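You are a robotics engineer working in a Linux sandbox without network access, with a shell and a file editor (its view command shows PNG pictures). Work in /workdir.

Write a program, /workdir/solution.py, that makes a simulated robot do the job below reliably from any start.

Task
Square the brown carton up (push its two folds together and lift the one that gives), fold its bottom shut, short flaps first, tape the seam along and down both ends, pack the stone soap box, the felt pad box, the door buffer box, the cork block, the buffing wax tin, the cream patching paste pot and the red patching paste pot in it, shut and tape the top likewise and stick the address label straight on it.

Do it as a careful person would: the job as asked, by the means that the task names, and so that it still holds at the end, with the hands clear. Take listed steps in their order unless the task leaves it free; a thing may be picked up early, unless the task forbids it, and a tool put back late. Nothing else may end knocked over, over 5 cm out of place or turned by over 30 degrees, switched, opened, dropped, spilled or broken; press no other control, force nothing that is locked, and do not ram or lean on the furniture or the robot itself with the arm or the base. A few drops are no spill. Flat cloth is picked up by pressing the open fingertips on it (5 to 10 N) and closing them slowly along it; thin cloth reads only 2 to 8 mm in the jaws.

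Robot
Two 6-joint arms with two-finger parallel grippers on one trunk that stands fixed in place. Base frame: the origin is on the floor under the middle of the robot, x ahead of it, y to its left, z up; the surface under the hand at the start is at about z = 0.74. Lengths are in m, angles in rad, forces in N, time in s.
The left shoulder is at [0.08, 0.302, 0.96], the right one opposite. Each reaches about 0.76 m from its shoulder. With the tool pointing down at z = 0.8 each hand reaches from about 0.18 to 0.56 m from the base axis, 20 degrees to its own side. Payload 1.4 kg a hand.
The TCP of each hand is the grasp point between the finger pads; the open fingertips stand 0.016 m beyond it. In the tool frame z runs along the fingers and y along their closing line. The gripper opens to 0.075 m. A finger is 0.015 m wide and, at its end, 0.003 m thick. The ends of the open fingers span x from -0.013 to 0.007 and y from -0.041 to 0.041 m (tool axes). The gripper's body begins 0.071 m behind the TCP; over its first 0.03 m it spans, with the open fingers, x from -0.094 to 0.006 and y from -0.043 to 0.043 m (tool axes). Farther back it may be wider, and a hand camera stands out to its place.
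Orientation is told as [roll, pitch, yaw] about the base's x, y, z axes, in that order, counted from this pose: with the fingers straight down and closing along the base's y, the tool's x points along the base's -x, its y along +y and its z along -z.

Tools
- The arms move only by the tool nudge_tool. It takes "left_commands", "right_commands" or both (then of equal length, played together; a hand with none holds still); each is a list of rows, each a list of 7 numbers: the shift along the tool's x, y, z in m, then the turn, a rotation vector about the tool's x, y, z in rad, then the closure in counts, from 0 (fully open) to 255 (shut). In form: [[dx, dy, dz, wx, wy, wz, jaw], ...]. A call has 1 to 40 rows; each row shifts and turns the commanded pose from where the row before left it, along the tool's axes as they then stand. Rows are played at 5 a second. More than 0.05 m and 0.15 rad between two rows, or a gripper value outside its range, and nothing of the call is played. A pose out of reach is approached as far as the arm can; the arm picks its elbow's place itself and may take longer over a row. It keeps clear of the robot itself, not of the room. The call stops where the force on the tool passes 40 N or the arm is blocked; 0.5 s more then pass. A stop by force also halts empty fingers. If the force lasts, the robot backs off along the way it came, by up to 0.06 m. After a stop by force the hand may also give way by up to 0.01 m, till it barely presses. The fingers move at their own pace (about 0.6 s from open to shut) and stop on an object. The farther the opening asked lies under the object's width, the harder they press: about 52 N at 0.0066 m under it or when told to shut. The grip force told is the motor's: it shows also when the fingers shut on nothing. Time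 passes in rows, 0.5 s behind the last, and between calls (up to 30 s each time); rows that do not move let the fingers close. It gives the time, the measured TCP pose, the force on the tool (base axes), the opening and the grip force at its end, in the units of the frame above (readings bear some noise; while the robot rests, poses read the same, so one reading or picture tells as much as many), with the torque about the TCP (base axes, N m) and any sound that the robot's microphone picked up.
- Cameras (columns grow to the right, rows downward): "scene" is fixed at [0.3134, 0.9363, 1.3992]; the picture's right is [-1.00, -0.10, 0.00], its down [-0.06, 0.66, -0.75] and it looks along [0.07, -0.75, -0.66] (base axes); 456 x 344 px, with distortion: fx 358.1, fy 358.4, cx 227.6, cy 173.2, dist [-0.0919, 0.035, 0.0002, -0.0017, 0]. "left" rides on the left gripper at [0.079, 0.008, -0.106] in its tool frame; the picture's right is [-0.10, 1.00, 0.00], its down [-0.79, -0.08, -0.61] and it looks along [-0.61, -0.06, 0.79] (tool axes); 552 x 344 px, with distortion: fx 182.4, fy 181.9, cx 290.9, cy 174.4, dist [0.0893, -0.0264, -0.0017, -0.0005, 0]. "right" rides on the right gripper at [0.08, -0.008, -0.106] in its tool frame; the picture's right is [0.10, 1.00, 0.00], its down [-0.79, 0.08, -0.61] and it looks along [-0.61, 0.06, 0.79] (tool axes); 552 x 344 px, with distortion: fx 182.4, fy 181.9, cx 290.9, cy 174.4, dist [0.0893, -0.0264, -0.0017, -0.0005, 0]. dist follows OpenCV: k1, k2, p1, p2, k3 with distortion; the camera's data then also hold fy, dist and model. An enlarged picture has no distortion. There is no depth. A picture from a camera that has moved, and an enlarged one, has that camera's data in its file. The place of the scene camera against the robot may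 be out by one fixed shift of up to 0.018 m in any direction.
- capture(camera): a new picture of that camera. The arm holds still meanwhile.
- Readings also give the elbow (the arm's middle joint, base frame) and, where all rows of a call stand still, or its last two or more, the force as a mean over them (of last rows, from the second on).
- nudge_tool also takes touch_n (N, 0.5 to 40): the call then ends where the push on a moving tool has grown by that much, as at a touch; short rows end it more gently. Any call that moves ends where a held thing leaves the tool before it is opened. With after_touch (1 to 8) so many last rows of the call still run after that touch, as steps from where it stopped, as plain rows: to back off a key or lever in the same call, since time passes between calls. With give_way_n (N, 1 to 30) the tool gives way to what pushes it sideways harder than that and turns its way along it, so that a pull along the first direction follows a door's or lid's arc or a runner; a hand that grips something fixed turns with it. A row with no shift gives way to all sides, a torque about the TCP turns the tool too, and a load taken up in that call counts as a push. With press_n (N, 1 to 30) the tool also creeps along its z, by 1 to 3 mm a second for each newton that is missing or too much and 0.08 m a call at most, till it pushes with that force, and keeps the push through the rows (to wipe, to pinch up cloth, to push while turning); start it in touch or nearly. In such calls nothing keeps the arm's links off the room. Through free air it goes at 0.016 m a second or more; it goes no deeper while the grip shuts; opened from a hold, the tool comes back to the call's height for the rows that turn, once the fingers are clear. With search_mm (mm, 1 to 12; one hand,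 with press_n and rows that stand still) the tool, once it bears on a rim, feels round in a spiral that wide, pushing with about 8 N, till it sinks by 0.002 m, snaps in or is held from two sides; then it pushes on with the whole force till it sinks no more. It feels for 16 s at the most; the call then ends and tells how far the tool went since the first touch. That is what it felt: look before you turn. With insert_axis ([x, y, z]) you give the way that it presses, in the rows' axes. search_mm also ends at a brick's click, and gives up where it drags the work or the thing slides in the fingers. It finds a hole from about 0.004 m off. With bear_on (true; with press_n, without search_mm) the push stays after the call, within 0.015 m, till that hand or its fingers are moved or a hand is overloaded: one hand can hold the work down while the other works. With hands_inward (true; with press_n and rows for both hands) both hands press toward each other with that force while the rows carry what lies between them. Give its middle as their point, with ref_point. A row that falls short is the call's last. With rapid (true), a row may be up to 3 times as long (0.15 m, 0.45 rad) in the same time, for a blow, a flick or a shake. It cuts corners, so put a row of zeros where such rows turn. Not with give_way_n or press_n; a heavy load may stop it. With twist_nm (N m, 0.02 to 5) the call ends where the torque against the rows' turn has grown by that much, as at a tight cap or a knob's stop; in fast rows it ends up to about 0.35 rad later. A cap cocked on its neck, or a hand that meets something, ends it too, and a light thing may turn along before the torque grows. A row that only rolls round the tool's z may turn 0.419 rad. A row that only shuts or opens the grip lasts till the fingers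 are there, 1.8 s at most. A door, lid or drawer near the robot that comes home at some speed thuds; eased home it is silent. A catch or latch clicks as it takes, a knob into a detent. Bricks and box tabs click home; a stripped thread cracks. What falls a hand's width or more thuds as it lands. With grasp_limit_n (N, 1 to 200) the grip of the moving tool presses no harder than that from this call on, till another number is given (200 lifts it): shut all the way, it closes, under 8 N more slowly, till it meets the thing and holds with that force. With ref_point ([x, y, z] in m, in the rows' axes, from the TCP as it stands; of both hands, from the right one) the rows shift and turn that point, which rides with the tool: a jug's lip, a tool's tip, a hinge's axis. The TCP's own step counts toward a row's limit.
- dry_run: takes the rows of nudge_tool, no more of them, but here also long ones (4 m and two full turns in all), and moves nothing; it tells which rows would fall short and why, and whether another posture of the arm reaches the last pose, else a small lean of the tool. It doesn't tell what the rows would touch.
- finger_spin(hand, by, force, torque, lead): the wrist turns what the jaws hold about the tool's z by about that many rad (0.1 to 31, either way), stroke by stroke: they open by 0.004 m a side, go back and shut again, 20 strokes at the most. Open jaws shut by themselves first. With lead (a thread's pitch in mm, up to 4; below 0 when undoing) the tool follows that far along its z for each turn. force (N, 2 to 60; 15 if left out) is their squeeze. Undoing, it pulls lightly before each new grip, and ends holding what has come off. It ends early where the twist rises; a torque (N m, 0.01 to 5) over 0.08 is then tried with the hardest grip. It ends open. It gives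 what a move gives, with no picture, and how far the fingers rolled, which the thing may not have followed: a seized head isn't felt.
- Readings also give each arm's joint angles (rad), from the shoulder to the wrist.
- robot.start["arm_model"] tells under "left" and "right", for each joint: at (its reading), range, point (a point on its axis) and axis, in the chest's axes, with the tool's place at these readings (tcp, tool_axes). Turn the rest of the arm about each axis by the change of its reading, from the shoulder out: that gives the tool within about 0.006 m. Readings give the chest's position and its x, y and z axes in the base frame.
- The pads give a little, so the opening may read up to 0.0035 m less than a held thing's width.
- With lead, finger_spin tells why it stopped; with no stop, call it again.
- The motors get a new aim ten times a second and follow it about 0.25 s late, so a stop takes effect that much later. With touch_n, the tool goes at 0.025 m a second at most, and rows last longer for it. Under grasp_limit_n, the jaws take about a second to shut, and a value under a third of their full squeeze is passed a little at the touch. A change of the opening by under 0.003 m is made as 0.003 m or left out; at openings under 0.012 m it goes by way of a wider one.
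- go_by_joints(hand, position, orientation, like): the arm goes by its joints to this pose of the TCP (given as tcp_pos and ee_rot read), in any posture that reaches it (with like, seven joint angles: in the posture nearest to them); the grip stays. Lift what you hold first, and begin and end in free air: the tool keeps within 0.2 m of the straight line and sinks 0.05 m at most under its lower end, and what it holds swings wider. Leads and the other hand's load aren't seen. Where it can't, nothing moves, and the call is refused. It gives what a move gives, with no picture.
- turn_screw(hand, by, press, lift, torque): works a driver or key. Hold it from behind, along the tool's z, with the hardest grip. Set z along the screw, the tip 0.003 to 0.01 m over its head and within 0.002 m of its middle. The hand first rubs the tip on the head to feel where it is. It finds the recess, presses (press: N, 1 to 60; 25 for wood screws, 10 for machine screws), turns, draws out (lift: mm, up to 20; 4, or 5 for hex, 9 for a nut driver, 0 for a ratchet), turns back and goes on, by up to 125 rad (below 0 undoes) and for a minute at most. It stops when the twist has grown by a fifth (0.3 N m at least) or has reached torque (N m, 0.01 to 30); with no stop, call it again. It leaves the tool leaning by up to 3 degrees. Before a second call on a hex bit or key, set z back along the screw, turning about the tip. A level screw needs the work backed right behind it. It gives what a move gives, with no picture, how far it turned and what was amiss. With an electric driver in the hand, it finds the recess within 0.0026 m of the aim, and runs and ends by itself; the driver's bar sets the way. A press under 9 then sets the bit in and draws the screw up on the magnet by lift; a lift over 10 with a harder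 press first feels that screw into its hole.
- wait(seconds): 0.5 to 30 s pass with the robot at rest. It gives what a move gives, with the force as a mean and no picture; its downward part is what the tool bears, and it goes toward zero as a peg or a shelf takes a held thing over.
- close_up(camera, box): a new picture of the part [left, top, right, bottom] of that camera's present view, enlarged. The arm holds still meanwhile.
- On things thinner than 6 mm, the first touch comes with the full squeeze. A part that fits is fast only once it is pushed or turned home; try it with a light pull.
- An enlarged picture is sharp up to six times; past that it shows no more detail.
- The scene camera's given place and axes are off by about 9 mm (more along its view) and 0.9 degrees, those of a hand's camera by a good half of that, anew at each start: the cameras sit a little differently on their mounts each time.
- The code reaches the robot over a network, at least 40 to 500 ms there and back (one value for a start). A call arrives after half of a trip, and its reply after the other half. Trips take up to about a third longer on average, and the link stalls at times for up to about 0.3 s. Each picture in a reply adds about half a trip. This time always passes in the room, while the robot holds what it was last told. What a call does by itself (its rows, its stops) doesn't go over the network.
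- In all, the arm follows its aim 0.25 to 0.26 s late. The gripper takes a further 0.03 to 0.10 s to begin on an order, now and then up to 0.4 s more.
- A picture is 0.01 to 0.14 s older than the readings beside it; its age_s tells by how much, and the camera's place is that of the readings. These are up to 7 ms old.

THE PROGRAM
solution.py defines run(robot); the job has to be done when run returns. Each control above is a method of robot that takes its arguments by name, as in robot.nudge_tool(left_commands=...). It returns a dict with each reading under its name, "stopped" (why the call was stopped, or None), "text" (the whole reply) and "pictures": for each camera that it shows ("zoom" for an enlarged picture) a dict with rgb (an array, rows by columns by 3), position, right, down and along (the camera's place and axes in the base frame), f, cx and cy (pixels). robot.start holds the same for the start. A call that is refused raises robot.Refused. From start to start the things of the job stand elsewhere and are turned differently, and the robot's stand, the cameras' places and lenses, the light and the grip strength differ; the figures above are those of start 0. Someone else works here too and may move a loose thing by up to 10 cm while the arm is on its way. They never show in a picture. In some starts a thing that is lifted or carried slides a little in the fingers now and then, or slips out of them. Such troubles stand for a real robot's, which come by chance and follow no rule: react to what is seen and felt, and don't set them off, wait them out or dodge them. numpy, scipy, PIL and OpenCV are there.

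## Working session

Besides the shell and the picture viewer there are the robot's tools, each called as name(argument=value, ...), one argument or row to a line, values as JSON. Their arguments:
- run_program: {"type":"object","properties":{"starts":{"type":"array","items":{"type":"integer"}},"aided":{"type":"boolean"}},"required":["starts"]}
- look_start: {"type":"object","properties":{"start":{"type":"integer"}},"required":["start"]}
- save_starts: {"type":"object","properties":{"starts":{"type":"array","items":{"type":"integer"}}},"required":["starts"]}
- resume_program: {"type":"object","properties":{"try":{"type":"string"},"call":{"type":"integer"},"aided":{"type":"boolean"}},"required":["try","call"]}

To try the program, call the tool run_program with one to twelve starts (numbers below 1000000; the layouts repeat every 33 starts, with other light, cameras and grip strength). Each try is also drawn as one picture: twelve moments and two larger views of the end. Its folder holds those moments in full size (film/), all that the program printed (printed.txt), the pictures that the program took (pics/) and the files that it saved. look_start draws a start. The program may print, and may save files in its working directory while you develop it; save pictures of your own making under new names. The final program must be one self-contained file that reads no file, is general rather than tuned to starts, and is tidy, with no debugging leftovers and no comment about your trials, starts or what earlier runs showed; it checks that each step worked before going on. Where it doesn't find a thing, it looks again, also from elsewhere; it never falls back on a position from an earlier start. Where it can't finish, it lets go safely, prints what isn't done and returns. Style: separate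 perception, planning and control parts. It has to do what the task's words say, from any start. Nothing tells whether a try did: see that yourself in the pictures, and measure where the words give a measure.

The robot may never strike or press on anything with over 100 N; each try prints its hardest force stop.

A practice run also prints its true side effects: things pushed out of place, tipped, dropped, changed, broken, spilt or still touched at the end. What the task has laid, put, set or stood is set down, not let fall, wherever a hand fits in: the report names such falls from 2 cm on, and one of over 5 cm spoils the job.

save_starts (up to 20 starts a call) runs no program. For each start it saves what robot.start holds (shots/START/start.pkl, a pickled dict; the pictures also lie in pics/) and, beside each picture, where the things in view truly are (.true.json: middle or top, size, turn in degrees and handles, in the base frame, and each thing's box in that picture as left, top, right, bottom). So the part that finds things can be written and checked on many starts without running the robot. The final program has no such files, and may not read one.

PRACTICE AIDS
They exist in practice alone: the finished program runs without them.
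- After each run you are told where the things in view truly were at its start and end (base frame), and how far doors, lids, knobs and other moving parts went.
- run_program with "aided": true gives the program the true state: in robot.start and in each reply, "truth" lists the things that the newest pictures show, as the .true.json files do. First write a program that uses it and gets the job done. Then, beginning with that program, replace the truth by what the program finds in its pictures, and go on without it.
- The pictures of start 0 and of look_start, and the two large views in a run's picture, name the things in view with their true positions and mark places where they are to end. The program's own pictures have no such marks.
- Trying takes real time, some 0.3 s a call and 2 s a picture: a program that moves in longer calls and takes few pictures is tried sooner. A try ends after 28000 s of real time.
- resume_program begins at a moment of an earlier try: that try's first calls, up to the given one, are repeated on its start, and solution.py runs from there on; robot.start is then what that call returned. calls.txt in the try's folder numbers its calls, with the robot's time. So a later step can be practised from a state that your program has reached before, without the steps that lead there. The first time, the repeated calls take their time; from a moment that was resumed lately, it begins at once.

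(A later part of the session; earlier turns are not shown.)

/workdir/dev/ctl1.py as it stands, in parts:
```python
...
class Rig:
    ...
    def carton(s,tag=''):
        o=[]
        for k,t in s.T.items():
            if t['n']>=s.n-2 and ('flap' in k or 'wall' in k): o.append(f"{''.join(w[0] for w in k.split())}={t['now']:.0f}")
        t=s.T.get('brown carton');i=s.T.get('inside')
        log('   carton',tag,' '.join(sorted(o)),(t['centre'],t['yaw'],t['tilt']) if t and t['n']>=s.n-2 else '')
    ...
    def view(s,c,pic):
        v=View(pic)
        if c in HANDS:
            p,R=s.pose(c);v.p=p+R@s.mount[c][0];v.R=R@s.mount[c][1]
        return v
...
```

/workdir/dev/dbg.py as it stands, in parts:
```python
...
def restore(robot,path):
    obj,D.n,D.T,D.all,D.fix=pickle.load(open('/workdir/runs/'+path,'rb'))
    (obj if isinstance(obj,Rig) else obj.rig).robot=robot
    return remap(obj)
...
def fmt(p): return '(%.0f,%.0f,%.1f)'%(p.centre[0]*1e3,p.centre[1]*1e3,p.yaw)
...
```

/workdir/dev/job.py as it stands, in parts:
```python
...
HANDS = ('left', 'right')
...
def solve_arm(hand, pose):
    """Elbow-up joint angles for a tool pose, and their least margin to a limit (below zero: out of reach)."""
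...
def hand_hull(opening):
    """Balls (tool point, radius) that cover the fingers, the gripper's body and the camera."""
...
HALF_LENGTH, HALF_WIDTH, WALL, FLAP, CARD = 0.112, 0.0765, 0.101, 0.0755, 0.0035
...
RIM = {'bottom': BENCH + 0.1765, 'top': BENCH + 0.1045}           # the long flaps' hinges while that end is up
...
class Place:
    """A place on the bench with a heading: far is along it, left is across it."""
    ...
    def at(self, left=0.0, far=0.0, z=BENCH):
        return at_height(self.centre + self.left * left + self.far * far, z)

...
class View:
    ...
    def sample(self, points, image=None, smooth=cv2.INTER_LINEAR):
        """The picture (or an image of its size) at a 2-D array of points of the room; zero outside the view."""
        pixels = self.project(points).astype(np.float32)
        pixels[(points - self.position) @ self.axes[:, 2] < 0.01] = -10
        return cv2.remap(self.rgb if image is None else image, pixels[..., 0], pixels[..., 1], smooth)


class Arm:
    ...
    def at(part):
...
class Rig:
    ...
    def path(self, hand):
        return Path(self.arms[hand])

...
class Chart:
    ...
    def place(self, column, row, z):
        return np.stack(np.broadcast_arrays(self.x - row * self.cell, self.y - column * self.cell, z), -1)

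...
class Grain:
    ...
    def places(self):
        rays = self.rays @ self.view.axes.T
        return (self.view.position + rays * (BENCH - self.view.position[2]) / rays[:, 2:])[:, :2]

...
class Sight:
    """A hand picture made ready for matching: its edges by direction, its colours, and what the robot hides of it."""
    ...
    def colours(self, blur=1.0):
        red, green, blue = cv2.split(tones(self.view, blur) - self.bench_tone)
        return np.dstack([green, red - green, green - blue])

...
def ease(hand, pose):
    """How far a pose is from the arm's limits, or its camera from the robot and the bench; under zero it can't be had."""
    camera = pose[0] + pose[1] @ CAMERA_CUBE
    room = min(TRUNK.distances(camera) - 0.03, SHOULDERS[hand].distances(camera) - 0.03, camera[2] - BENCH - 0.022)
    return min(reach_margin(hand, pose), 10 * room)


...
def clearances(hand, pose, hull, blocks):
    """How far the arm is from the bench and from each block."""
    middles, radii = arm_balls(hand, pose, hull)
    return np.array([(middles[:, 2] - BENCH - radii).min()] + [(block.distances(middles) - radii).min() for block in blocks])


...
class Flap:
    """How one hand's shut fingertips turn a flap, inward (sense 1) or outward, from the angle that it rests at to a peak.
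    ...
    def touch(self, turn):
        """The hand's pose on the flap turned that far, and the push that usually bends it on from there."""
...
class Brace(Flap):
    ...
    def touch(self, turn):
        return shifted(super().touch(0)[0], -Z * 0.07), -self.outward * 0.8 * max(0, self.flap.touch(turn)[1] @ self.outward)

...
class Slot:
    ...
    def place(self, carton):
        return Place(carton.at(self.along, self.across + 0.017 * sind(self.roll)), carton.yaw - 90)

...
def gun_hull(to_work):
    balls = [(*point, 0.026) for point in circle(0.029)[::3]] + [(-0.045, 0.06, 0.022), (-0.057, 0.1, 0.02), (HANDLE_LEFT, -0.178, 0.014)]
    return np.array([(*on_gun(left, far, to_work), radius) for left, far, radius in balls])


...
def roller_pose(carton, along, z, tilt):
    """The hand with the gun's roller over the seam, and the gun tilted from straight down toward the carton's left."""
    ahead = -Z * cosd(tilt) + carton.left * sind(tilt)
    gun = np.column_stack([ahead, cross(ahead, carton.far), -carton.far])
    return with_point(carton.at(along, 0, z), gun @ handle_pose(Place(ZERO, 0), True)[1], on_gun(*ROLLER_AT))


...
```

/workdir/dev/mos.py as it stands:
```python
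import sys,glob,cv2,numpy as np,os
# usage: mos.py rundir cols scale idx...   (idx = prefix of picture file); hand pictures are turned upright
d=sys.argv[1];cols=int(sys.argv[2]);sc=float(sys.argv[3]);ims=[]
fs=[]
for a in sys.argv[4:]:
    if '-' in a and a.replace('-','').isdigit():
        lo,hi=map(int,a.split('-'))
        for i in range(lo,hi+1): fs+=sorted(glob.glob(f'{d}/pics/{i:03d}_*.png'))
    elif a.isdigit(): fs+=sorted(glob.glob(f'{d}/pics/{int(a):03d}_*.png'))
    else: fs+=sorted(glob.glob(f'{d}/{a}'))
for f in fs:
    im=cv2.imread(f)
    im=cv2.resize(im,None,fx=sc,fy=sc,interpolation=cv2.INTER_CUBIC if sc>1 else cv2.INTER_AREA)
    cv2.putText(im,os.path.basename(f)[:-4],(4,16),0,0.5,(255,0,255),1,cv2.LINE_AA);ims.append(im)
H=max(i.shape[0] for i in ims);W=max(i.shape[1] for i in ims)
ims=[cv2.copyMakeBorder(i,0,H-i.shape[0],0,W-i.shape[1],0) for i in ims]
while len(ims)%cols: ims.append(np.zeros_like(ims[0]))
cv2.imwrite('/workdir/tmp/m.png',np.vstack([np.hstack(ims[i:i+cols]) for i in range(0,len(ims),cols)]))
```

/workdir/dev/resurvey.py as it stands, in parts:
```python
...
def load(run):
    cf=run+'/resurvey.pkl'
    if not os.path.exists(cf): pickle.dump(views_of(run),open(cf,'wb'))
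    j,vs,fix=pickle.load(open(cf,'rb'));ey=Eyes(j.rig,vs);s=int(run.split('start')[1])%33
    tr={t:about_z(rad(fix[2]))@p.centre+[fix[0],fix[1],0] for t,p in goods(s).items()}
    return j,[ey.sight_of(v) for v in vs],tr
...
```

```bash
cd /workdir/dev; cat > t3.py <<'E'
from dbg import *
import glob
np.set_printoptions(precision=2,linewidth=220)
for f in sorted(glob.glob('../runs/09[1-9]*/v/cover_*.pk')+glob.glob('../runs/1*/v/cover_*.pk')):
    d=os.path.dirname(os.path.dirname(f))
    try: c,names,ts=pickle.load(open(f,'rb'));s=Sight(pickle.load(open(f'{d}/{names[0]}.pkl','rb'))[0],ts[0])
    except Exception as e: continue
    side=1 if s.view.camera=='left' else -1;top=RIM[c.end]+CARD
    line=[(side*(HALF_LENGTH+CARD),top-down) for down in np.linspace(0.012,0.036,7)]
    pts=np.array([[c.place.at(l,far,z) for far in (-0.055,-0.008,0.008,0.055)] for l,z in line])
    col=s.view.sample(pts,s.colours());dep=col[...,1:].sum(2);x=dep[:,1:3].min(1)-dep[:,[0,3]].mean(1)
    m=(col[:,1:3].mean(1)-col[:,[0,3]].mean(1)).mean(0)
    print(d[8:],f[-8:-3],c.end[0],x,'mean',m)
E
python3 t3.py
cat > t2.py <<'E'
from dbg import *
for end in ('bottom','top'):
  for x in (0.437,0.455):
    o=[]
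    for yaw in (40,43,46,49,52):
        c=Place((x,-0.03),yaw)
        o.append('%d: '%yaw+' '.join('%.2f'%min(ease(h,Flap(h,c,RIM[end],False,0,92).touch(t)[0]) for t in (0,30,60,92)) for h in HANDS))
    print(end,x,*o,sep='   ')
E
python3 t2.py
```

```text
091_start60 209_l b [1.03 1.01 1.02 1.04 1.   0.98 0.98] mean [-0.29  0.32  0.71]
091_start60 209_r b [0.34 0.3  0.27 0.24 0.21 0.21 0.18] mean [0.01 0.16 0.1 ]
091_start62 196_l b [0.92 0.93 0.94 0.92 0.89 0.91 0.87] mean [-0.23  0.3   0.63]
091_start62 196_r b [0.49 0.45 0.43 0.41 0.46 0.4  0.43] mean [-0.05  0.21  0.24]
091_start65 196_l b [1.06 0.98 0.96 0.95 0.93 0.93 0.85] mean [-0.25  0.31  0.68]
091_start65 196_r b [0.25 0.24 0.21 0.21 0.17 0.15 0.13] mean [0.04 0.14 0.06]
091_start65 425_l t [0.78 0.79 0.62 0.74 0.7  0.69 0.71] mean [-0.2   0.26  0.48]
091_start65 425_r t [0.31 0.25 0.24 0.25 0.25 0.29 0.3 ] mean [0.09 0.16 0.17]
092_start67 170_l b [1.09 1.02 0.99 1.   1.   1.   0.96] mean [-0.22  0.32  0.72]
092_start67 170_r b [0.49 0.34 0.34 0.38 0.37 0.36 0.38] mean [-0.06  0.2   0.21]
092_start67 453_l t [0.83 0.82 0.76 0.74 0.73 0.69 0.64] mean [-0.2   0.27  0.52]
092_start67 453_r t [0.58 0.49 0.41 0.41 0.39 0.44 0.41] mean [0.03 0.19 0.28]
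092_start68 188_l b [1.01 1.03 1.01 1.   1.   1.01 1.02] mean [-0.26  0.31  0.71]
092_start68 188_r b [0.47 0.43 0.45 0.43 0.41 0.44 0.43] mean [-0.05  0.2   0.25]
092_start69 222_l b [1.   1.06 1.   1.02 0.97 1.   1.02] mean [-0.27  0.31  0.71]
092_start69 222_r b [0.24 0.22 0.23 0.2  0.2  0.2  0.18] mean [0.   0.15 0.07]
092_start69 448_l t [0.9  0.84 0.82 0.76 0.7  0.7  0.68] mean [-0.2   0.27  0.53]
092_start69 448_r t [0.48 0.49 0.5  0.48 0.44 0.45 0.48] mean [-0.09  0.23  0.29]
099_start70 190_l b [1.   0.96 0.94 0.96 0.95 0.95 0.94] mean [-0.25  0.31  0.67]
099_start70 190_r b [0.37 0.4  0.4  0.4  0.42 0.43 0.42] mean [-0.09  0.2   0.22]
099_start70 426_l t [0.83 0.84 0.8  0.79 0.77 0.75 0.76] mean [-0.24  0.28  0.52]
099_start70 426_r t [0.52 0.39 0.4  0.41 0.42 0.42 0.43] mean [-0.    0.2   0.26]
099_start71 190_l b [0.95 0.92 0.91 0.96 0.88 0.94 0.85] mean [-0.22  0.3   0.63]
099_start71 190_r b [0.46 0.47 0.46 0.45 0.44 0.45 0.43] mean [-0.08  0.21  0.26]
099_start71 439_l t [0.75 0.73 0.69 0.67 0.66 0.66 0.64] mean [-0.21  0.27  0.45]
099_start71 439_r t [0.43 0.46 0.45 0.47 0.47 0.47 0.48] mean [-0.04  0.21  0.28]
099_start72 202_l b [0.97 0.95 0.95 0.98 0.95 0.97 0.95] mean [-0.28  0.31  0.66]
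099_start72 202_r b [0.38 0.35 0.31 0.26 0.23 0.22 0.18] mean [-0.01  0.17  0.12]
099_start72 437_l t [0.9  0.86 0.84 0.86 0.8  0.78 0.77] mean [-0.24  0.28  0.56]
099_start72 437_r t [0.22 0.13 0.13 0.13 0.15 0.13 0.11] mean [0.08 0.14 0.07]
099_start72 472_l t [0.86 0.88 0.86 0.84 0.83 0.8  0.81] mean [-0.23  0.28  0.58]
099_start72 472_r t [0.23 0.14 0.15 0.16 0.16 0.13 0.1 ] mean [0.09 0.14 0.07]
099_start72 506_l t [0.88 0.85 0.78 0.83 0.84 0.77 0.81] mean [-0.24  0.28  0.56]
099_start72 506_r t [0.26 0.21 0.21 0.17 0.17 0.14 0.13] mean [0.1  0.14 0.09]
102_start75 249_l b [0.95 0.95 0.91 0.93 0.95 0.88 0.89] mean [-0.24  0.3   0.64]
102_start75 249_r b [0.36 0.34 0.33 0.37 0.34 0.32 0.31] mean [-0.06  0.19  0.16]
102_start75 482_l t [0.94 0.94 0.86 0.95 0.88 0.86 0.87] mean [-0.24  0.31  0.62]
102_start75 482_r t [0.42 0.44 0.39 0.45 0.41 0.36 0.39] mean [0.01 0.19 0.24]
102_start76 229_l b [0.96 0.93 0.93 0.94 0.94 0.9  0.89] mean [-0.19  0.3   0.63]
102_start76 229_r b [0.53 0.28 0.26 0.25 0.25 0.27 0.28] mean [-0.05  0.18  0.14]
102_start78 206_l b [-0.03 -0.03 -0.03 -0.02 -0.   -0.01 -0.03] mean [ 0.03 -0.   -0.01]
102_start78 206_r b [0.32 0.33 0.32 0.3  0.31 0.28 0.33] mean [-0.04  0.18  0.16]
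102_start78 242_l b [-0.02 -0.02 -0.   -0.04 -0.01 -0.01 -0.02] mean [ 0.01 -0.   -0.  ]
102_start78 242_r b [0.45 0.29 0.31 0.27 0.28 0.26 0.26] mean [-0.04  0.18  0.14]
103_start78 201_l b [0.91 0.82 0.9  0.93 0.86 0.86 0.87] mean [-0.23  0.3   0.61]
103_start78 201_r b [0.47 0.3  0.34 0.28 0.3  0.27 0.28] mean [-0.07  0.19  0.17]
104_start78 190_l b [-0.03  0.   -0.01 -0.   -0.02  0.01 -0.03] mean [ 0.02 -0.   -0.  ]
104_start78 190_r b [0.44 0.27 0.26 0.28 0.26 0.25 0.29] mean [-0.04  0.18  0.14]
105_start78 215_l b [0.94 0.92 0.95 0.91 0.84 0.85 0.81] mean [-0.23  0.3   0.62]
105_start78 215_r b [0.4  0.34 0.36 0.33 0.31 0.34 0.35] mean [-0.07  0.2   0.18]
bottom   0.437   40: 1.04 0.73   43: 1.08 0.75   46: 1.07 0.77   49: 1.05 0.80   52: 1.03 0.84
bottom   0.455   40: 1.02 0.78   43: 1.07 0.80   46: 1.12 0.83   49: 1.12 0.86   52: 1.10 0.90
top   0.437   40: 0.92 0.53   43: 0.92 0.55   46: 0.92 0.57   49: 0.92 0.61   52: 0.92 0.64
top   0.455   40: 0.92 0.59   43: 0.92 0.61   46: 0.92 0.64   49: 0.92 0.67   52: 0.92 0.71
```

```bash
cd /workdir/dev; sed -n 2083p job.py; cat > t2.py <<'E'
from dbg import *
j=restore(None,'102_start78/ck_04.pkl');c=j.carton.place;top=RIM['bottom']+CARD/2
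hull=np.vstack([hand_hull(.022),gun_hull(True)])
print(fmt(j.board.place),j.board.front)
p=roller_pose(c,-.155,top-.055,0);print(p[0],clearances('right',p,hull,[j.board]),np.degrees(solve_arm('right',p)[0]),ease('right',p))
j=restore(None,'102_start76/ck_06.pkl');print(fmt(j.board.place),j.board.front,[ (str(k),fmt(v)) for k,v in j.places.items()])
E
python3 t2.py; sed -n 157,162p ../runs/102_start78/calls.txt; cd ..; python3 dev/mos.py runs/102_start76 3 0.8 'v/0[67]*_l_*.png' 'v/3[2-6]*_l_*.png' 'v/4[01]*_l_*.png'
```

```text
        rig.settle(*HANDS)
(851,25,-0.3) 0.7547230415738351
[ 0.5844 -0.1499  1.0553] [0.1103 0.198 ] [  4.3046  19.42    98.9518 -14.3799  45.9054  -9.8367] 0.7661998191869479
(918,90,1.8) 0.8159525444118545 [('label', '(543,-360,-35.7)'), ('gun', '(425,-500,30.4)'), ('stone soap box', '(506,526,-21.1)'), ('felt pad box', '(476,613,-90.8)'), ('door buffer box', '(468,397,-6.4)'), ('red patching paste pot', '(370,446,0.0)'), ('buffing wax tin', '(377,370,0.0)'), ('cream patching paste pot', '(541,421,0.0)'), ('cork block', '(707,362,-77.2)')]
157 328.6 s nudge_tool
158 334.7 s nudge_tool
159 337.1 s nudge_tool
160 338.6 s nudge_tool
161 340.1 s nudge_tool
162 341.5 s nudge_tool
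```

View /workdir/tmp/m.png

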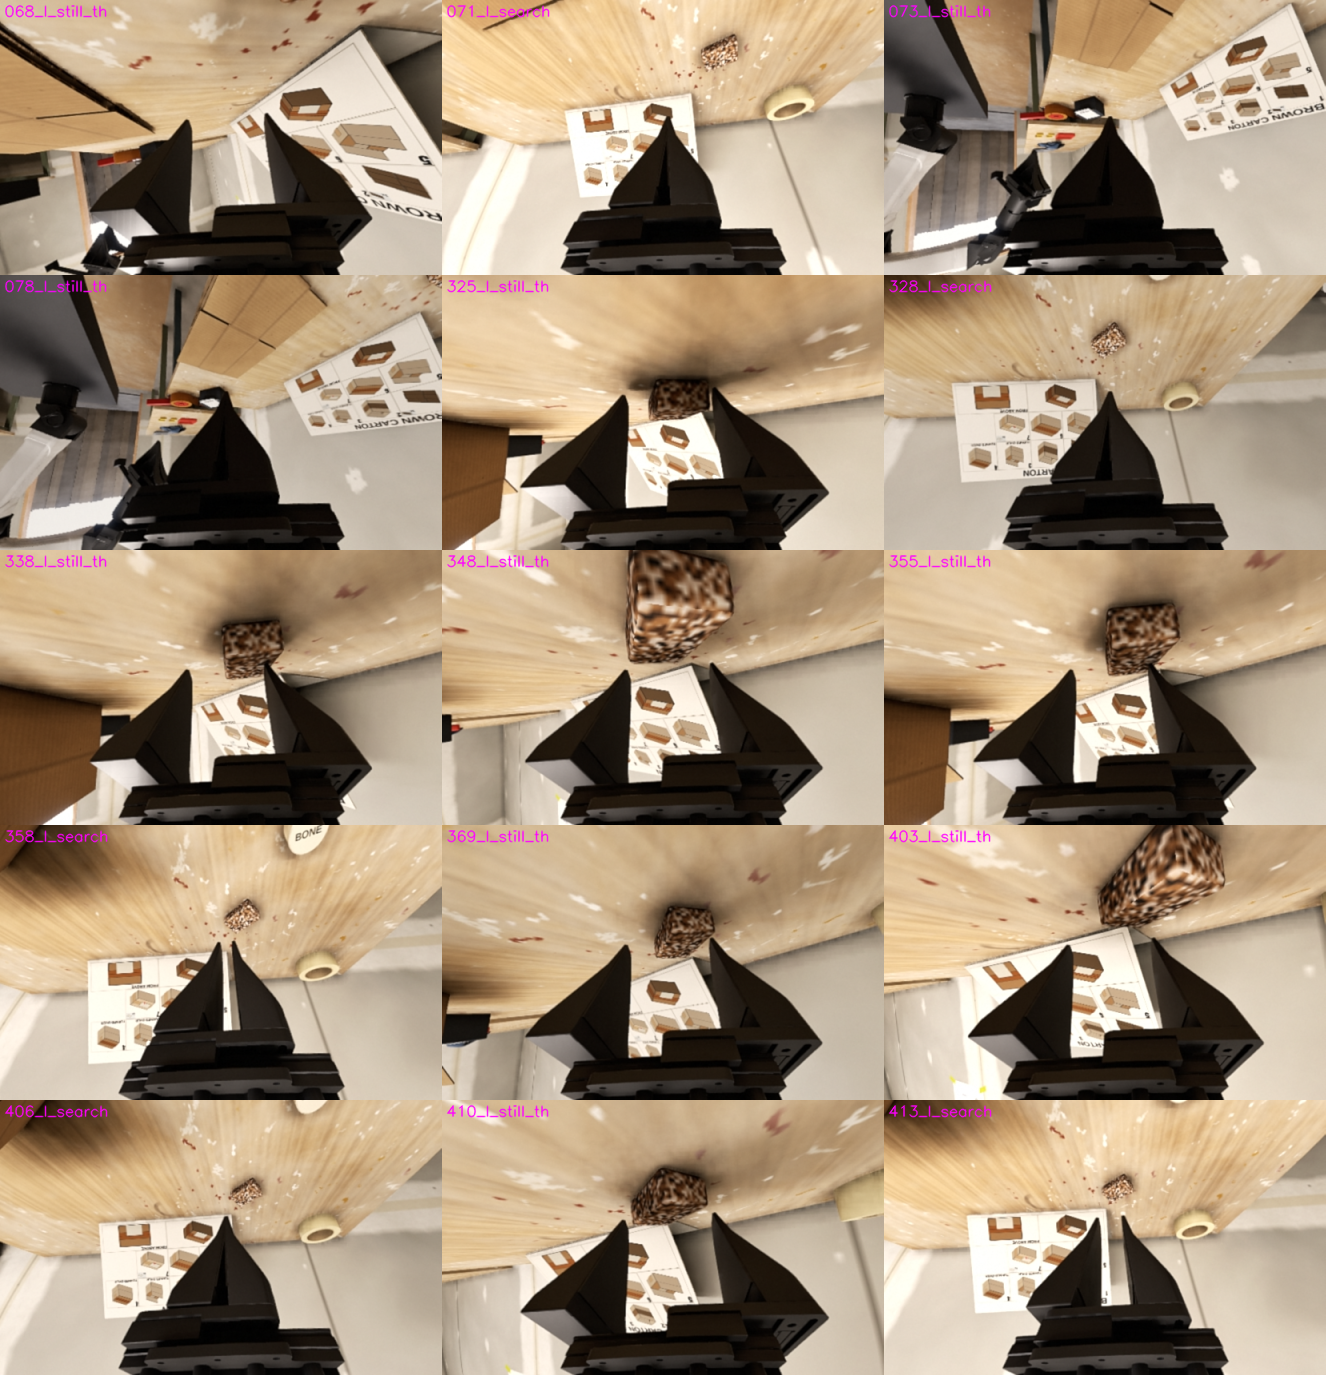

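```bash
cd /workdir; ls src dev; wc -l src/*; cat src/00_head.py src/10_geometry.py src/15_things.py
```

```text
dev:
__pycache__
aligned.pkl
build.py
cal2.py
cal3.py
cal4.py
cal5.py
cal6.py
calib_fit.py
calib_study.py
calposes.pkl
cam0.py
cf.py
ctl0.py
ctl1.py
dbg.py
dbg_old.py
dry.py
dryall.py
drys.py
ds.py
e1.py
ed.py
fr_fit.py
g62.py
gen_cal.py
gen_cal2.py
ins.py
job.py
kin.py
kp_fit.py
l.sh
lay.py
layouts.py
lg.sh
mos.py
ortho_all.py
ov.py
plot_lay.py
q.sh
resurvey.py
s_d1.py
s_d2.py
s_gun.py
s_lab.py
s_look.py
s_one.py
s_one2.py
s_pack.py
s_pack2.py
s_pack3.py
s_pack4.py
s_roll.py
s_t5.py
s_t6.py
s_t7.py
s_t8.py
s_tape.py
s_tape2.py
s_tape3.py
s_tape4.py
search_gun.py
servo_fit.py
slots.py
slots2.py
slots3.py
t.py
t1.py
t2.py
t3.py
t4.py
t5.py
t6.py
t7.py
t8.py
t_align.py
t_b.py
t_bench.py
t_cart.py
t_cork.py
t_cv.py
t_det.py
t_fl.py
t_p.py
t_q.py
tp.py
zfit.py

src:
00_head.py
10_geometry.py
15_things.py
20_control.py
30_calibration.py
40_eyes.py
50_planning.py
60_job.py
70_flow.py
    18 src/00_head.py
   205 src/10_geometry.py
   171 src/15_things.py
   279 src/20_control.py
   198 src/30_calibration.py
   452 src/40_eyes.py
   473 src/50_planning.py
   348 src/60_job.py
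   418 src/70_flow.py
  2562 total
"""Square a flat carton up, shut and tape its bottom, pack it, shut and tape its top and label it.

The file has five parts:
  geometry    small helpers, the arm's kinematics and the sizes of the things
  control     moving the two soft arms to true poses, and taking pictures
  perception  calibrating the arms on the bench's grain and finding the things in pictures
  planning    hand poses for each step and free places on the bench
  the job     the steps in their order, each checked before the next
"""
import copy
import itertools
import re

import cv2
import numpy as np
from scipy.spatial.distance import cdist
from scipy.spatial.transform import Rotation

# ======================================================================================================================
# Geometry
# ======================================================================================================================

X, Y, Z = np.eye(3)
ZERO = np.zeros(3)
HANDS = ('left', 'right')
SIDE = {'left': 1.0, 'right': -1.0}
BENCH = 0.74

# The arm: joint ranges, link lengths, and the TCP as seen from the wrist's centre (tool axes).
LIMITS = np.array([[-2.583, 3.019], [-1.535, 2.059], [0.035, 3.054], [-1.535, 1.535], [0.035, 3.106], [-2.059, 2.059]])
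UPPER, FORE, FORE_RISE, WRIST = 0.264, float(np.hypot(0.245, 0.06)), float(np.arctan2(0.06, 0.245)), 0.074
HAND = np.array([0.044, 0.0, 0.1663])
TIP = np.array([0.0, 0.0, 0.016])
CAMERA = np.array([0.08, 0.0, -0.106])
CAMERA_CUBE = np.array([0.088, 0.0, -0.124])
FINGER_END = np.array([0.0065, 0.003, 0.0])      # half the size of the shut fingers' end
OPEN = 0.075
DOWN = np.diag([-1.0, 1.0, -1.0])


def rad(degrees):
    return np.radians(degrees)


def sind(degrees):
    return np.sin(np.radians(degrees))


def cosd(degrees):
    return np.cos(np.radians(degrees))


def tand(degrees):
    return np.tan(np.radians(degrees))


def wrap(degrees, period=360.0):
    return (degrees + period / 2) % period - period / 2


def norm(v):
    return float(np.linalg.norm(v))


def unit(v):
    v = np.asarray(v, float)
    return v / np.linalg.norm(v)


def cross(a, b):
    return np.array([a[1] * b[2] - a[2] * b[1], a[2] * b[0] - a[0] * b[2], a[0] * b[1] - a[1] * b[0]])


def about_x(angle):
    c, s = np.cos(angle), np.sin(angle)
    return np.array([[1, 0, 0], [0, c, -s], [0, s, c]])


def about_y(angle):
    c, s = np.cos(angle), np.sin(angle)
    return np.array([[c, 0, s], [0, 1, 0], [-s, 0, c]])


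def about_z(angle):
    c, s = np.cos(angle), np.sin(angle)
    return np.array([[c, -s, 0], [s, c, 0], [0, 0, 1]])


def turned(vector):
    return Rotation.from_rotvec(vector).as_matrix()


def rotvec(matrix):
    return Rotation.from_matrix(matrix).as_rotvec()


def angle_between(a, b):
    return float(np.arccos(np.clip(((a * b).sum() - 1) / 2, -1, 1)))


def heading(degrees):
    return np.array([cosd(degrees), sind(degrees), 0.0])


def bearing(v):
    return float(np.degrees(np.arctan2(v[1], v[0])))


def at_height(point, z):
    return np.array([point[0], point[1], z])


def facing(yaw=0.0, pitch=0.0, roll=0.0, spin=0.0):
    """Tool axes from degrees: fingers down, then pitched along the heading yaw and rolled to its left."""
    return about_z(rad(yaw)) @ about_y(-rad(pitch)) @ about_x(rad(roll)) @ about_z(rad(spin)) @ DOWN


def pointing(along, camera_side):
    """Tool axes with the fingers along one direction and the camera as near to another as can be."""
    z = unit(along)
    x = unit(camera_side - z * (z @ camera_side))
    return np.column_stack([x, cross(z, x), z])


def with_point(point, axes, local=TIP):
    """The tool pose that puts a point of the tool (by default the fingertips' middle) on a point of the room."""
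    return np.asarray(point, float) - axes @ local, axes


def shifted(pose, by):
    return pose[0] + by, pose[1]


def between(a, b, part):
    return a[0] + (b[0] - a[0]) * part, turned(rotvec(b[1] @ a[1].T) * part) @ a[1]


def shoulder_of(hand):
    return np.array([0.06, 0.3 * SIDE[hand], 0.96])


def chain(hand, q):
    """The pivots and axes of the six joints, and the tool pose."""
    s = SIDE[hand]
    base = about_z(-s * q[0])
    shoulder = shoulder_of(hand) + base[:, 0] * 0.02
    elbow = shoulder + (base @ about_y(q[1]))[:, 2] * UPPER
    wrist = elbow + base @ about_y(q[1] + q[2] - np.pi / 2) @ [0.245, 0, 0.06]
    pitched = base @ about_y(q[1] + q[2] + q[3] - np.pi / 2)
    centre = wrist + pitched[:, 0] * WRIST
    swung = pitched @ about_z(s * (q[4] - np.pi / 2))
    axes = swung @ about_x(-s * q[5]) @ np.array([[0, 0, 1.0], [0, 1, 0], [-1, 0, 0]])
    pivots = np.array([shoulder_of(hand), shoulder, elbow, wrist, centre, centre])
    joint_axes = np.array([-s * Z, base[:, 1], base[:, 1], base[:, 1], s * pitched[:, 2], -s * swung[:, 0]])
    return pivots, joint_axes, (centre + axes @ HAND, axes)


def solve_arm(hand, pose):
    """Elbow-up joint angles for a tool pose, and their least margin to a limit (below zero: out of reach)."""
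    s = SIDE[hand]
    centre = pose[0] - pose[1] @ HAND - shoulder_of(hand)
    yaw = np.arctan2(centre[1], centre[0])
    local = about_z(-yaw) @ pose[1]
    swing = np.arcsin(np.clip(local[1, 2], -1, 1))
    pitch = np.arctan2(-local[2, 2], local[0, 2])
    if pitch < -np.pi / 2:
        pitch += 2 * np.pi
    rest = (about_y(pitch) @ about_z(swing)).T @ local
    out = np.hypot(centre[0], centre[1]) - 0.02 - WRIST * np.cos(pitch)
    up = centre[2] + WRIST * np.sin(pitch)
    slack = UPPER + FORE - np.hypot(out, up)
    span = np.clip(np.hypot(out, up), 0.03, UPPER + FORE - 1e-6)
    lift = np.arctan2(out, up) - np.arccos((UPPER ** 2 + span ** 2 - FORE ** 2) / (2 * UPPER * span))
    bend = np.pi - np.arccos((UPPER ** 2 + FORE ** 2 - span ** 2) / (2 * UPPER * FORE)) + FORE_RISE
    q = np.array([-s * yaw, lift, bend, pitch - lift - bend + np.pi / 2, np.pi / 2 + s * swing,
                  -s * np.arctan2(rest[2, 1], rest[1, 1])])
    return q, float(min(np.min(q - LIMITS[:, 0]), np.min(LIMITS[:, 1] - q), slack * 10))


def reach_margin(hand, pose):
    return solve_arm(hand, pose)[1]


def joint_torques(hand, q, loads=()):
    """The moment about each joint of the arm's own weight, and that of forces [(force, tool point)] it exerts."""
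    pivots, joint_axes, (tcp, axes) = chain(hand, q)
    masses = [(1, 1.47, (pivots[1] + pivots[2]) / 2), (2, 0.98, (pivots[2] + pivots[3]) / 2),
              (3, 0.47, (pivots[3] + pivots[4]) / 2), (4, 0.4, pivots[4] + axes[:, 2] * 0.02),
              (5, 0.7, pivots[4] + axes @ [0.01, 0, 0.09])]
    weight = np.zeros(6)
    for j in range(1, 6):
        lever = sum(mass * (middle - pivots[j]) for link, mass, middle in masses if link >= j)
        weight[j] = 9.81 * (lever[0] * joint_axes[j][1] - lever[1] * joint_axes[j][0])
    exerted = np.zeros(6)
    for force, point in loads:
        exerted += np.cross(joint_axes, tcp + axes @ point - pivots) @ force
    return weight, exerted


def hand_hull(opening):
    """Balls (tool point, radius) that cover the fingers, the gripper's body and the camera."""
    balls = [(*CAMERA_CUBE, 0.02), (0.045, 0, -0.11, 0.01), (-0.045, 0, -0.125, 0.042)]
    half = opening / 2
    for side in (-1, 1):
        balls += [(0, side * (half + 0.002), 0.011, 0.005), (-0.008, side * (half + 0.004), -0.012, 0.01),
                  (-0.03, side * (half + 0.004), -0.025, 0.01), (-0.008, side * (half + 0.01), -0.045, 0.014),
                  (-0.05, side * (half + 0.01), -0.047, 0.014), (-0.078, side * (half + 0.014), -0.066, 0.014),
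                  (-0.008, side * (half + 0.014), -0.07, 0.014), (-0.008, side * 0.03, -0.08, 0.014),
                  (-0.082, side * 0.03, -0.08, 0.014)]
    return np.array(balls)


def arm_balls(hand, pose, hull):
    """Middles and radii of balls that cover the hand, the wrist with its motor, the forearm and the elbow."""
    pivots, joint_axes, _ = chain(hand, solve_arm(hand, pose)[0])
    elbow, wrist, centre = pivots[2:5]
    crook = wrist + turned(joint_axes[1] * FORE_RISE) @ unit(elbow - wrist) * 0.245
    links = [centre, centre + joint_axes[4] * SIDE[hand] * 0.06, wrist, (2 * wrist + crook) / 3, (wrist + 2 * crook) / 3,
             crook, elbow]
    return (np.vstack([pose[0] + hull[:, :3] @ pose[1].T, links]),
            np.append(hull[:, 3], [0.045, 0.04, 0.045, 0.045, 0.045, 0.055, 0.055]))


# The carton: half the distances between its walls' middles, and its other sizes.
HALF_LENGTH, HALF_WIDTH, WALL, FLAP, CARD = 0.112, 0.0765, 0.101, 0.0755, 0.0035
END_WALL = 0.15
SHORT_FLAPS, LONG_FLAPS = ('left', 'right'), ('far', 'near')
RIM = {'bottom': BENCH + 0.1765, 'top': BENCH + 0.1045}           # the long flaps' hinges while that end is up
SHORT_DROP = 0.004                                                # the short flaps' hinges lie that much lower
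FLAT_HALF, FLAT_TOP = 0.185, BENCH + 0.011                        # the flat carton
FLAT_WALL = 0.075                                                 # how far left of its middle is that of its lower long wall

# The tape gun lying on its side, as (left, far) from its roll's middle; far is from the handle to the roll.
HANDLE_LEFT, HANDLE_HEIGHT, GUN_HEIGHT = -0.027, BENCH + 0.025, BENCH + 0.029
CARRY_GRIP, WORK_GRIP = -0.10, -0.085
ROLLER_AT, ROLLER = (-0.060, 0.107), 0.0115
ROLL, HUB, ROLL_TOP = 0.054, 0.036, BENCH + 0.053
GUN_WEIGHT, GOOD_WEIGHT = 4.0, 0.8
TAIL = 0.055                                                      # how far the tape runs down each end

# The label on its feeder, whose middle lies beyond the label's.
LABEL_LENGTH, LABEL_WIDTH, FEEDER_TOP, FEEDER_BEYOND = 0.114, 0.076, BENCH + 0.075, 0.0265

# The bench, and the leaflet that leans back on it.
BENCH_HALF, BOARD_LENGTH, BOARD_LEAN, BOARD_TOP = 0.654, 0.42, 0.135, BENCH + 0.265


class Place:
    """A place on the bench with a heading: far is along it, left is across it."""

    def __init__(self, centre, yaw):
        self.centre, self.yaw = at_height(centre, BENCH), float(yaw)
        self.far, self.left = heading(yaw), heading(yaw + 90)

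    def at(self, left=0.0, far=0.0, z=BENCH):
        return at_height(self.centre + self.left * left + self.far * far, z)

    def moved(self, left=0.0, far=0.0):
        return Place(self.at(left, far), self.yaw)

    def near(self, other, distance, degrees, period=360):
        return norm(other.centre - self.centre) < distance and abs(wrap(other.yaw - self.yaw, period)) < degrees

    def toward(self, other, part):
        return Place(self.centre + (other.centre - self.centre) * part, self.yaw + wrap(other.yaw - self.yaw) * part)


class Bench(Place):
    """The bench, from the middle of its near edge."""

    def inside(self, points):
        """How far points lie inside its near edge and its ends."""
        return np.minimum((points - self.centre) @ self.far, BENCH_HALF - np.abs((points - self.centre) @ self.left))


class Block:
    """An upright box on the bench that the arms keep clear of; its upright edges may be rounded."""

    def __init__(self, place, half_left, half_far, top, rounding=0.0):
        self.place, self.half, self.top, self.rounding = place, np.array([half_left, half_far]), top, rounding

    def level_distances(self, points):
        offsets = points - self.place.centre
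        beyond = np.abs(np.stack([offsets @ self.place.left, offsets @ self.place.far], -1)) - self.half + self.rounding
        return np.linalg.norm(np.maximum(beyond, 0), axis=-1) + np.minimum(beyond.max(-1), 0) - self.rounding

    def distances(self, points):
        level, up = self.level_distances(points), points[..., 2] - self.top
        return np.hypot(np.maximum(level, 0), np.maximum(up, 0)) + np.minimum(np.maximum(level, up), 0)


class Board(Block):
    """The leaflet: its face leans back from its lower edge."""

    def __init__(self, edge):
        super().__init__(edge.moved(0, 0.095), BOARD_LENGTH / 2, 0.1, BOARD_TOP)
        self.behind = Block(edge.moved(0, 0.3), BOARD_LENGTH / 2 + 0.01, 0.31, BOARD_TOP)
        self.front = min(edge.at(side * BOARD_LENGTH / 2)[0] for side in (-1, 1))

    def distances(self, points):
        back = np.interp(points[..., 2:], [BENCH, BOARD_TOP], [0, 0.85 * BOARD_LEAN])
        return super().distances(points - self.place.far * back)


class Carton:
    """The squared carton. Its open end is up or, while it lies, toward the robot.

    end is 'bottom' or 'top': which that end is. Its flaps' angles are counted inward from straight."""

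    def __init__(self, place, end, lying, **angles):
        self.place, self.end, self.lying = place, end, lying
        self.angles = {'shear': 0.0, 'left': 0.0, 'right': 0.0, 'far': 0.0, 'near': 0.0, **angles}

    def changed(self, place=None, **angles):
        return Carton(place or self.place, self.end, self.lying, **{**self.angles, **angles})

    def is_tube(self):
        """Whether no flap keeps it square yet."""
        return self.end == 'bottom' and self.angles['left'] < 45

    def is_shut(self):
        return self.angles['far'] == self.angles['near'] == 90

    def encloses(self, place):
        return Block(self.place, HALF_LENGTH, HALF_WIDTH, BENCH).level_distances(place.centre) < 0

    def block(self):
        if self.lying:
            shear = abs(self.angles['shear'])
            return Block(self.place, HALF_LENGTH + 0.005 + HALF_WIDTH * sind(shear), WALL / 2 + FLAP,
                         BENCH + 2 * HALF_WIDTH * cosd(shear) + CARD)
        flaps = [self.angles[name] for name in SHORT_FLAPS + LONG_FLAPS]
        return Block(self.place, HALF_LENGTH + 0.004 + FLAP * sind(max(0, -min(flaps))), HALF_WIDTH + 0.004,
                     RIM[self.end] + CARD + FLAP * max(0, *cosd(flaps)))

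    def panels(self):
        """Each wall and flap: its name, its corners (far, left, z), and which of its edges show."""
        left = HALF_LENGTH + 0.001
        far, skew = HALF_WIDTH * cosd(self.angles['shear']) + 0.001, HALF_WIDTH * sind(self.angles['shear'])
        ring = np.array([(far, left + skew, 0), (far, skew - left, 0), (-far, -left - skew, 0), (-far, left - skew, 0)])
        rim, panels = RIM[self.end], []
        for i, name in enumerate(('far', 'right', 'near', 'left')):
            a, b, angle = ring[i], ring[(i + 1) % 4], self.angles[name]
            hinge, bent = Z * (rim - SHORT_DROP * (i % 2) * (not self.is_shut())), abs(angle) > 15
            flap = FLAP * (Z * cosd(angle) + unit(cross(b - a, Z)) * sind(angle))
            panels.append(('wall', [a + Z * BENCH, b + Z * BENCH, b + hinge, a + hinge], (0, 1, 2, 3) if bent else (0, 1, 3)))
            panels.append((name, [a + hinge, b + hinge, b + hinge + flap, a + hinge + flap], () if self.is_shut() else (1, 2, 3)))
        if self.lying:
            panels = [(name, [(rim - WALL / 2 - z, y, BENCH + far + 0.001 + x) for x, y, z in corners], edges)
                      for name, corners, edges in panels]
        elif self.end == 'top':
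            panels.append(('floor', ring + Z * (BENCH + 0.004), ()))
        return panels


class Good:
    """One of the things to pack. Its place's heading is along its length."""

    def __init__(self, name, colour, length, width, height):
        self.name, self.colour, self.round = name, colour, length == width
        self.length, self.width, self.height = length, width, height

    def __str__(self):
        return self.name

    def block(self, place):
        return Block(place, self.width / 2, self.length / 2, BENCH + self.height, self.round * self.width / 2)

    def outline(self, place, z):
        turns = np.arange(0, 360, 15) if self.round else (45, 135, 225, 315)
        size = 0.5 if self.round else 0.5 ** 0.5
        return np.array([place.at(size * self.width * sind(turn), size * self.length * cosd(turn), z) for turn in turns])


SOAP, FELT, BUFFERS, CORK, TIN, CREAM_POT, RED_POT = GOODS = [
    Good('stone soap box', 'blue', 0.075, 0.048, 0.028), Good('felt pad box', 'green', 0.062, 0.045, 0.032),
    Good('door buffer box', 'white', 0.055, 0.04, 0.025), Good('cork block', 'cork', 0.07, 0.045, 0.026),
    Good('buffing wax tin', 'yellow', 0.054, 0.054, 0.03), Good('cream patching paste pot', 'cream', 0.046, 0.046, 0.04),
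    Good('red patching paste pot', 'clay', 0.046, 0.046, 0.04)]
TRUNK = Block(Place(ZERO, 0), 0.42, 0.15, 0.9)
SHOULDERS = {hand: Block(Place(shoulder_of(hand), 0), 0.08, 0.08, 1.3, 0.08) for hand in HANDS}


def block_of(thing, place):
    """The block that a good, the 'flat' carton, the 'gun' or the 'label' on its feeder takes up."""
    if thing == 'flat':
        return Block(place, FLAT_HALF, WALL / 2 + FLAP, FLAT_TOP - 0.003)
    if thing == 'gun':
        return Block(place.moved(-0.008, -0.036), 0.063, 0.154, ROLL_TOP + 0.005, 0.03)
    if thing == 'label':
        return Block(place.moved(0, FEEDER_BEYOND - 0.012), 0.06, 0.073, FEEDER_TOP)
    return thing.block(place)
```

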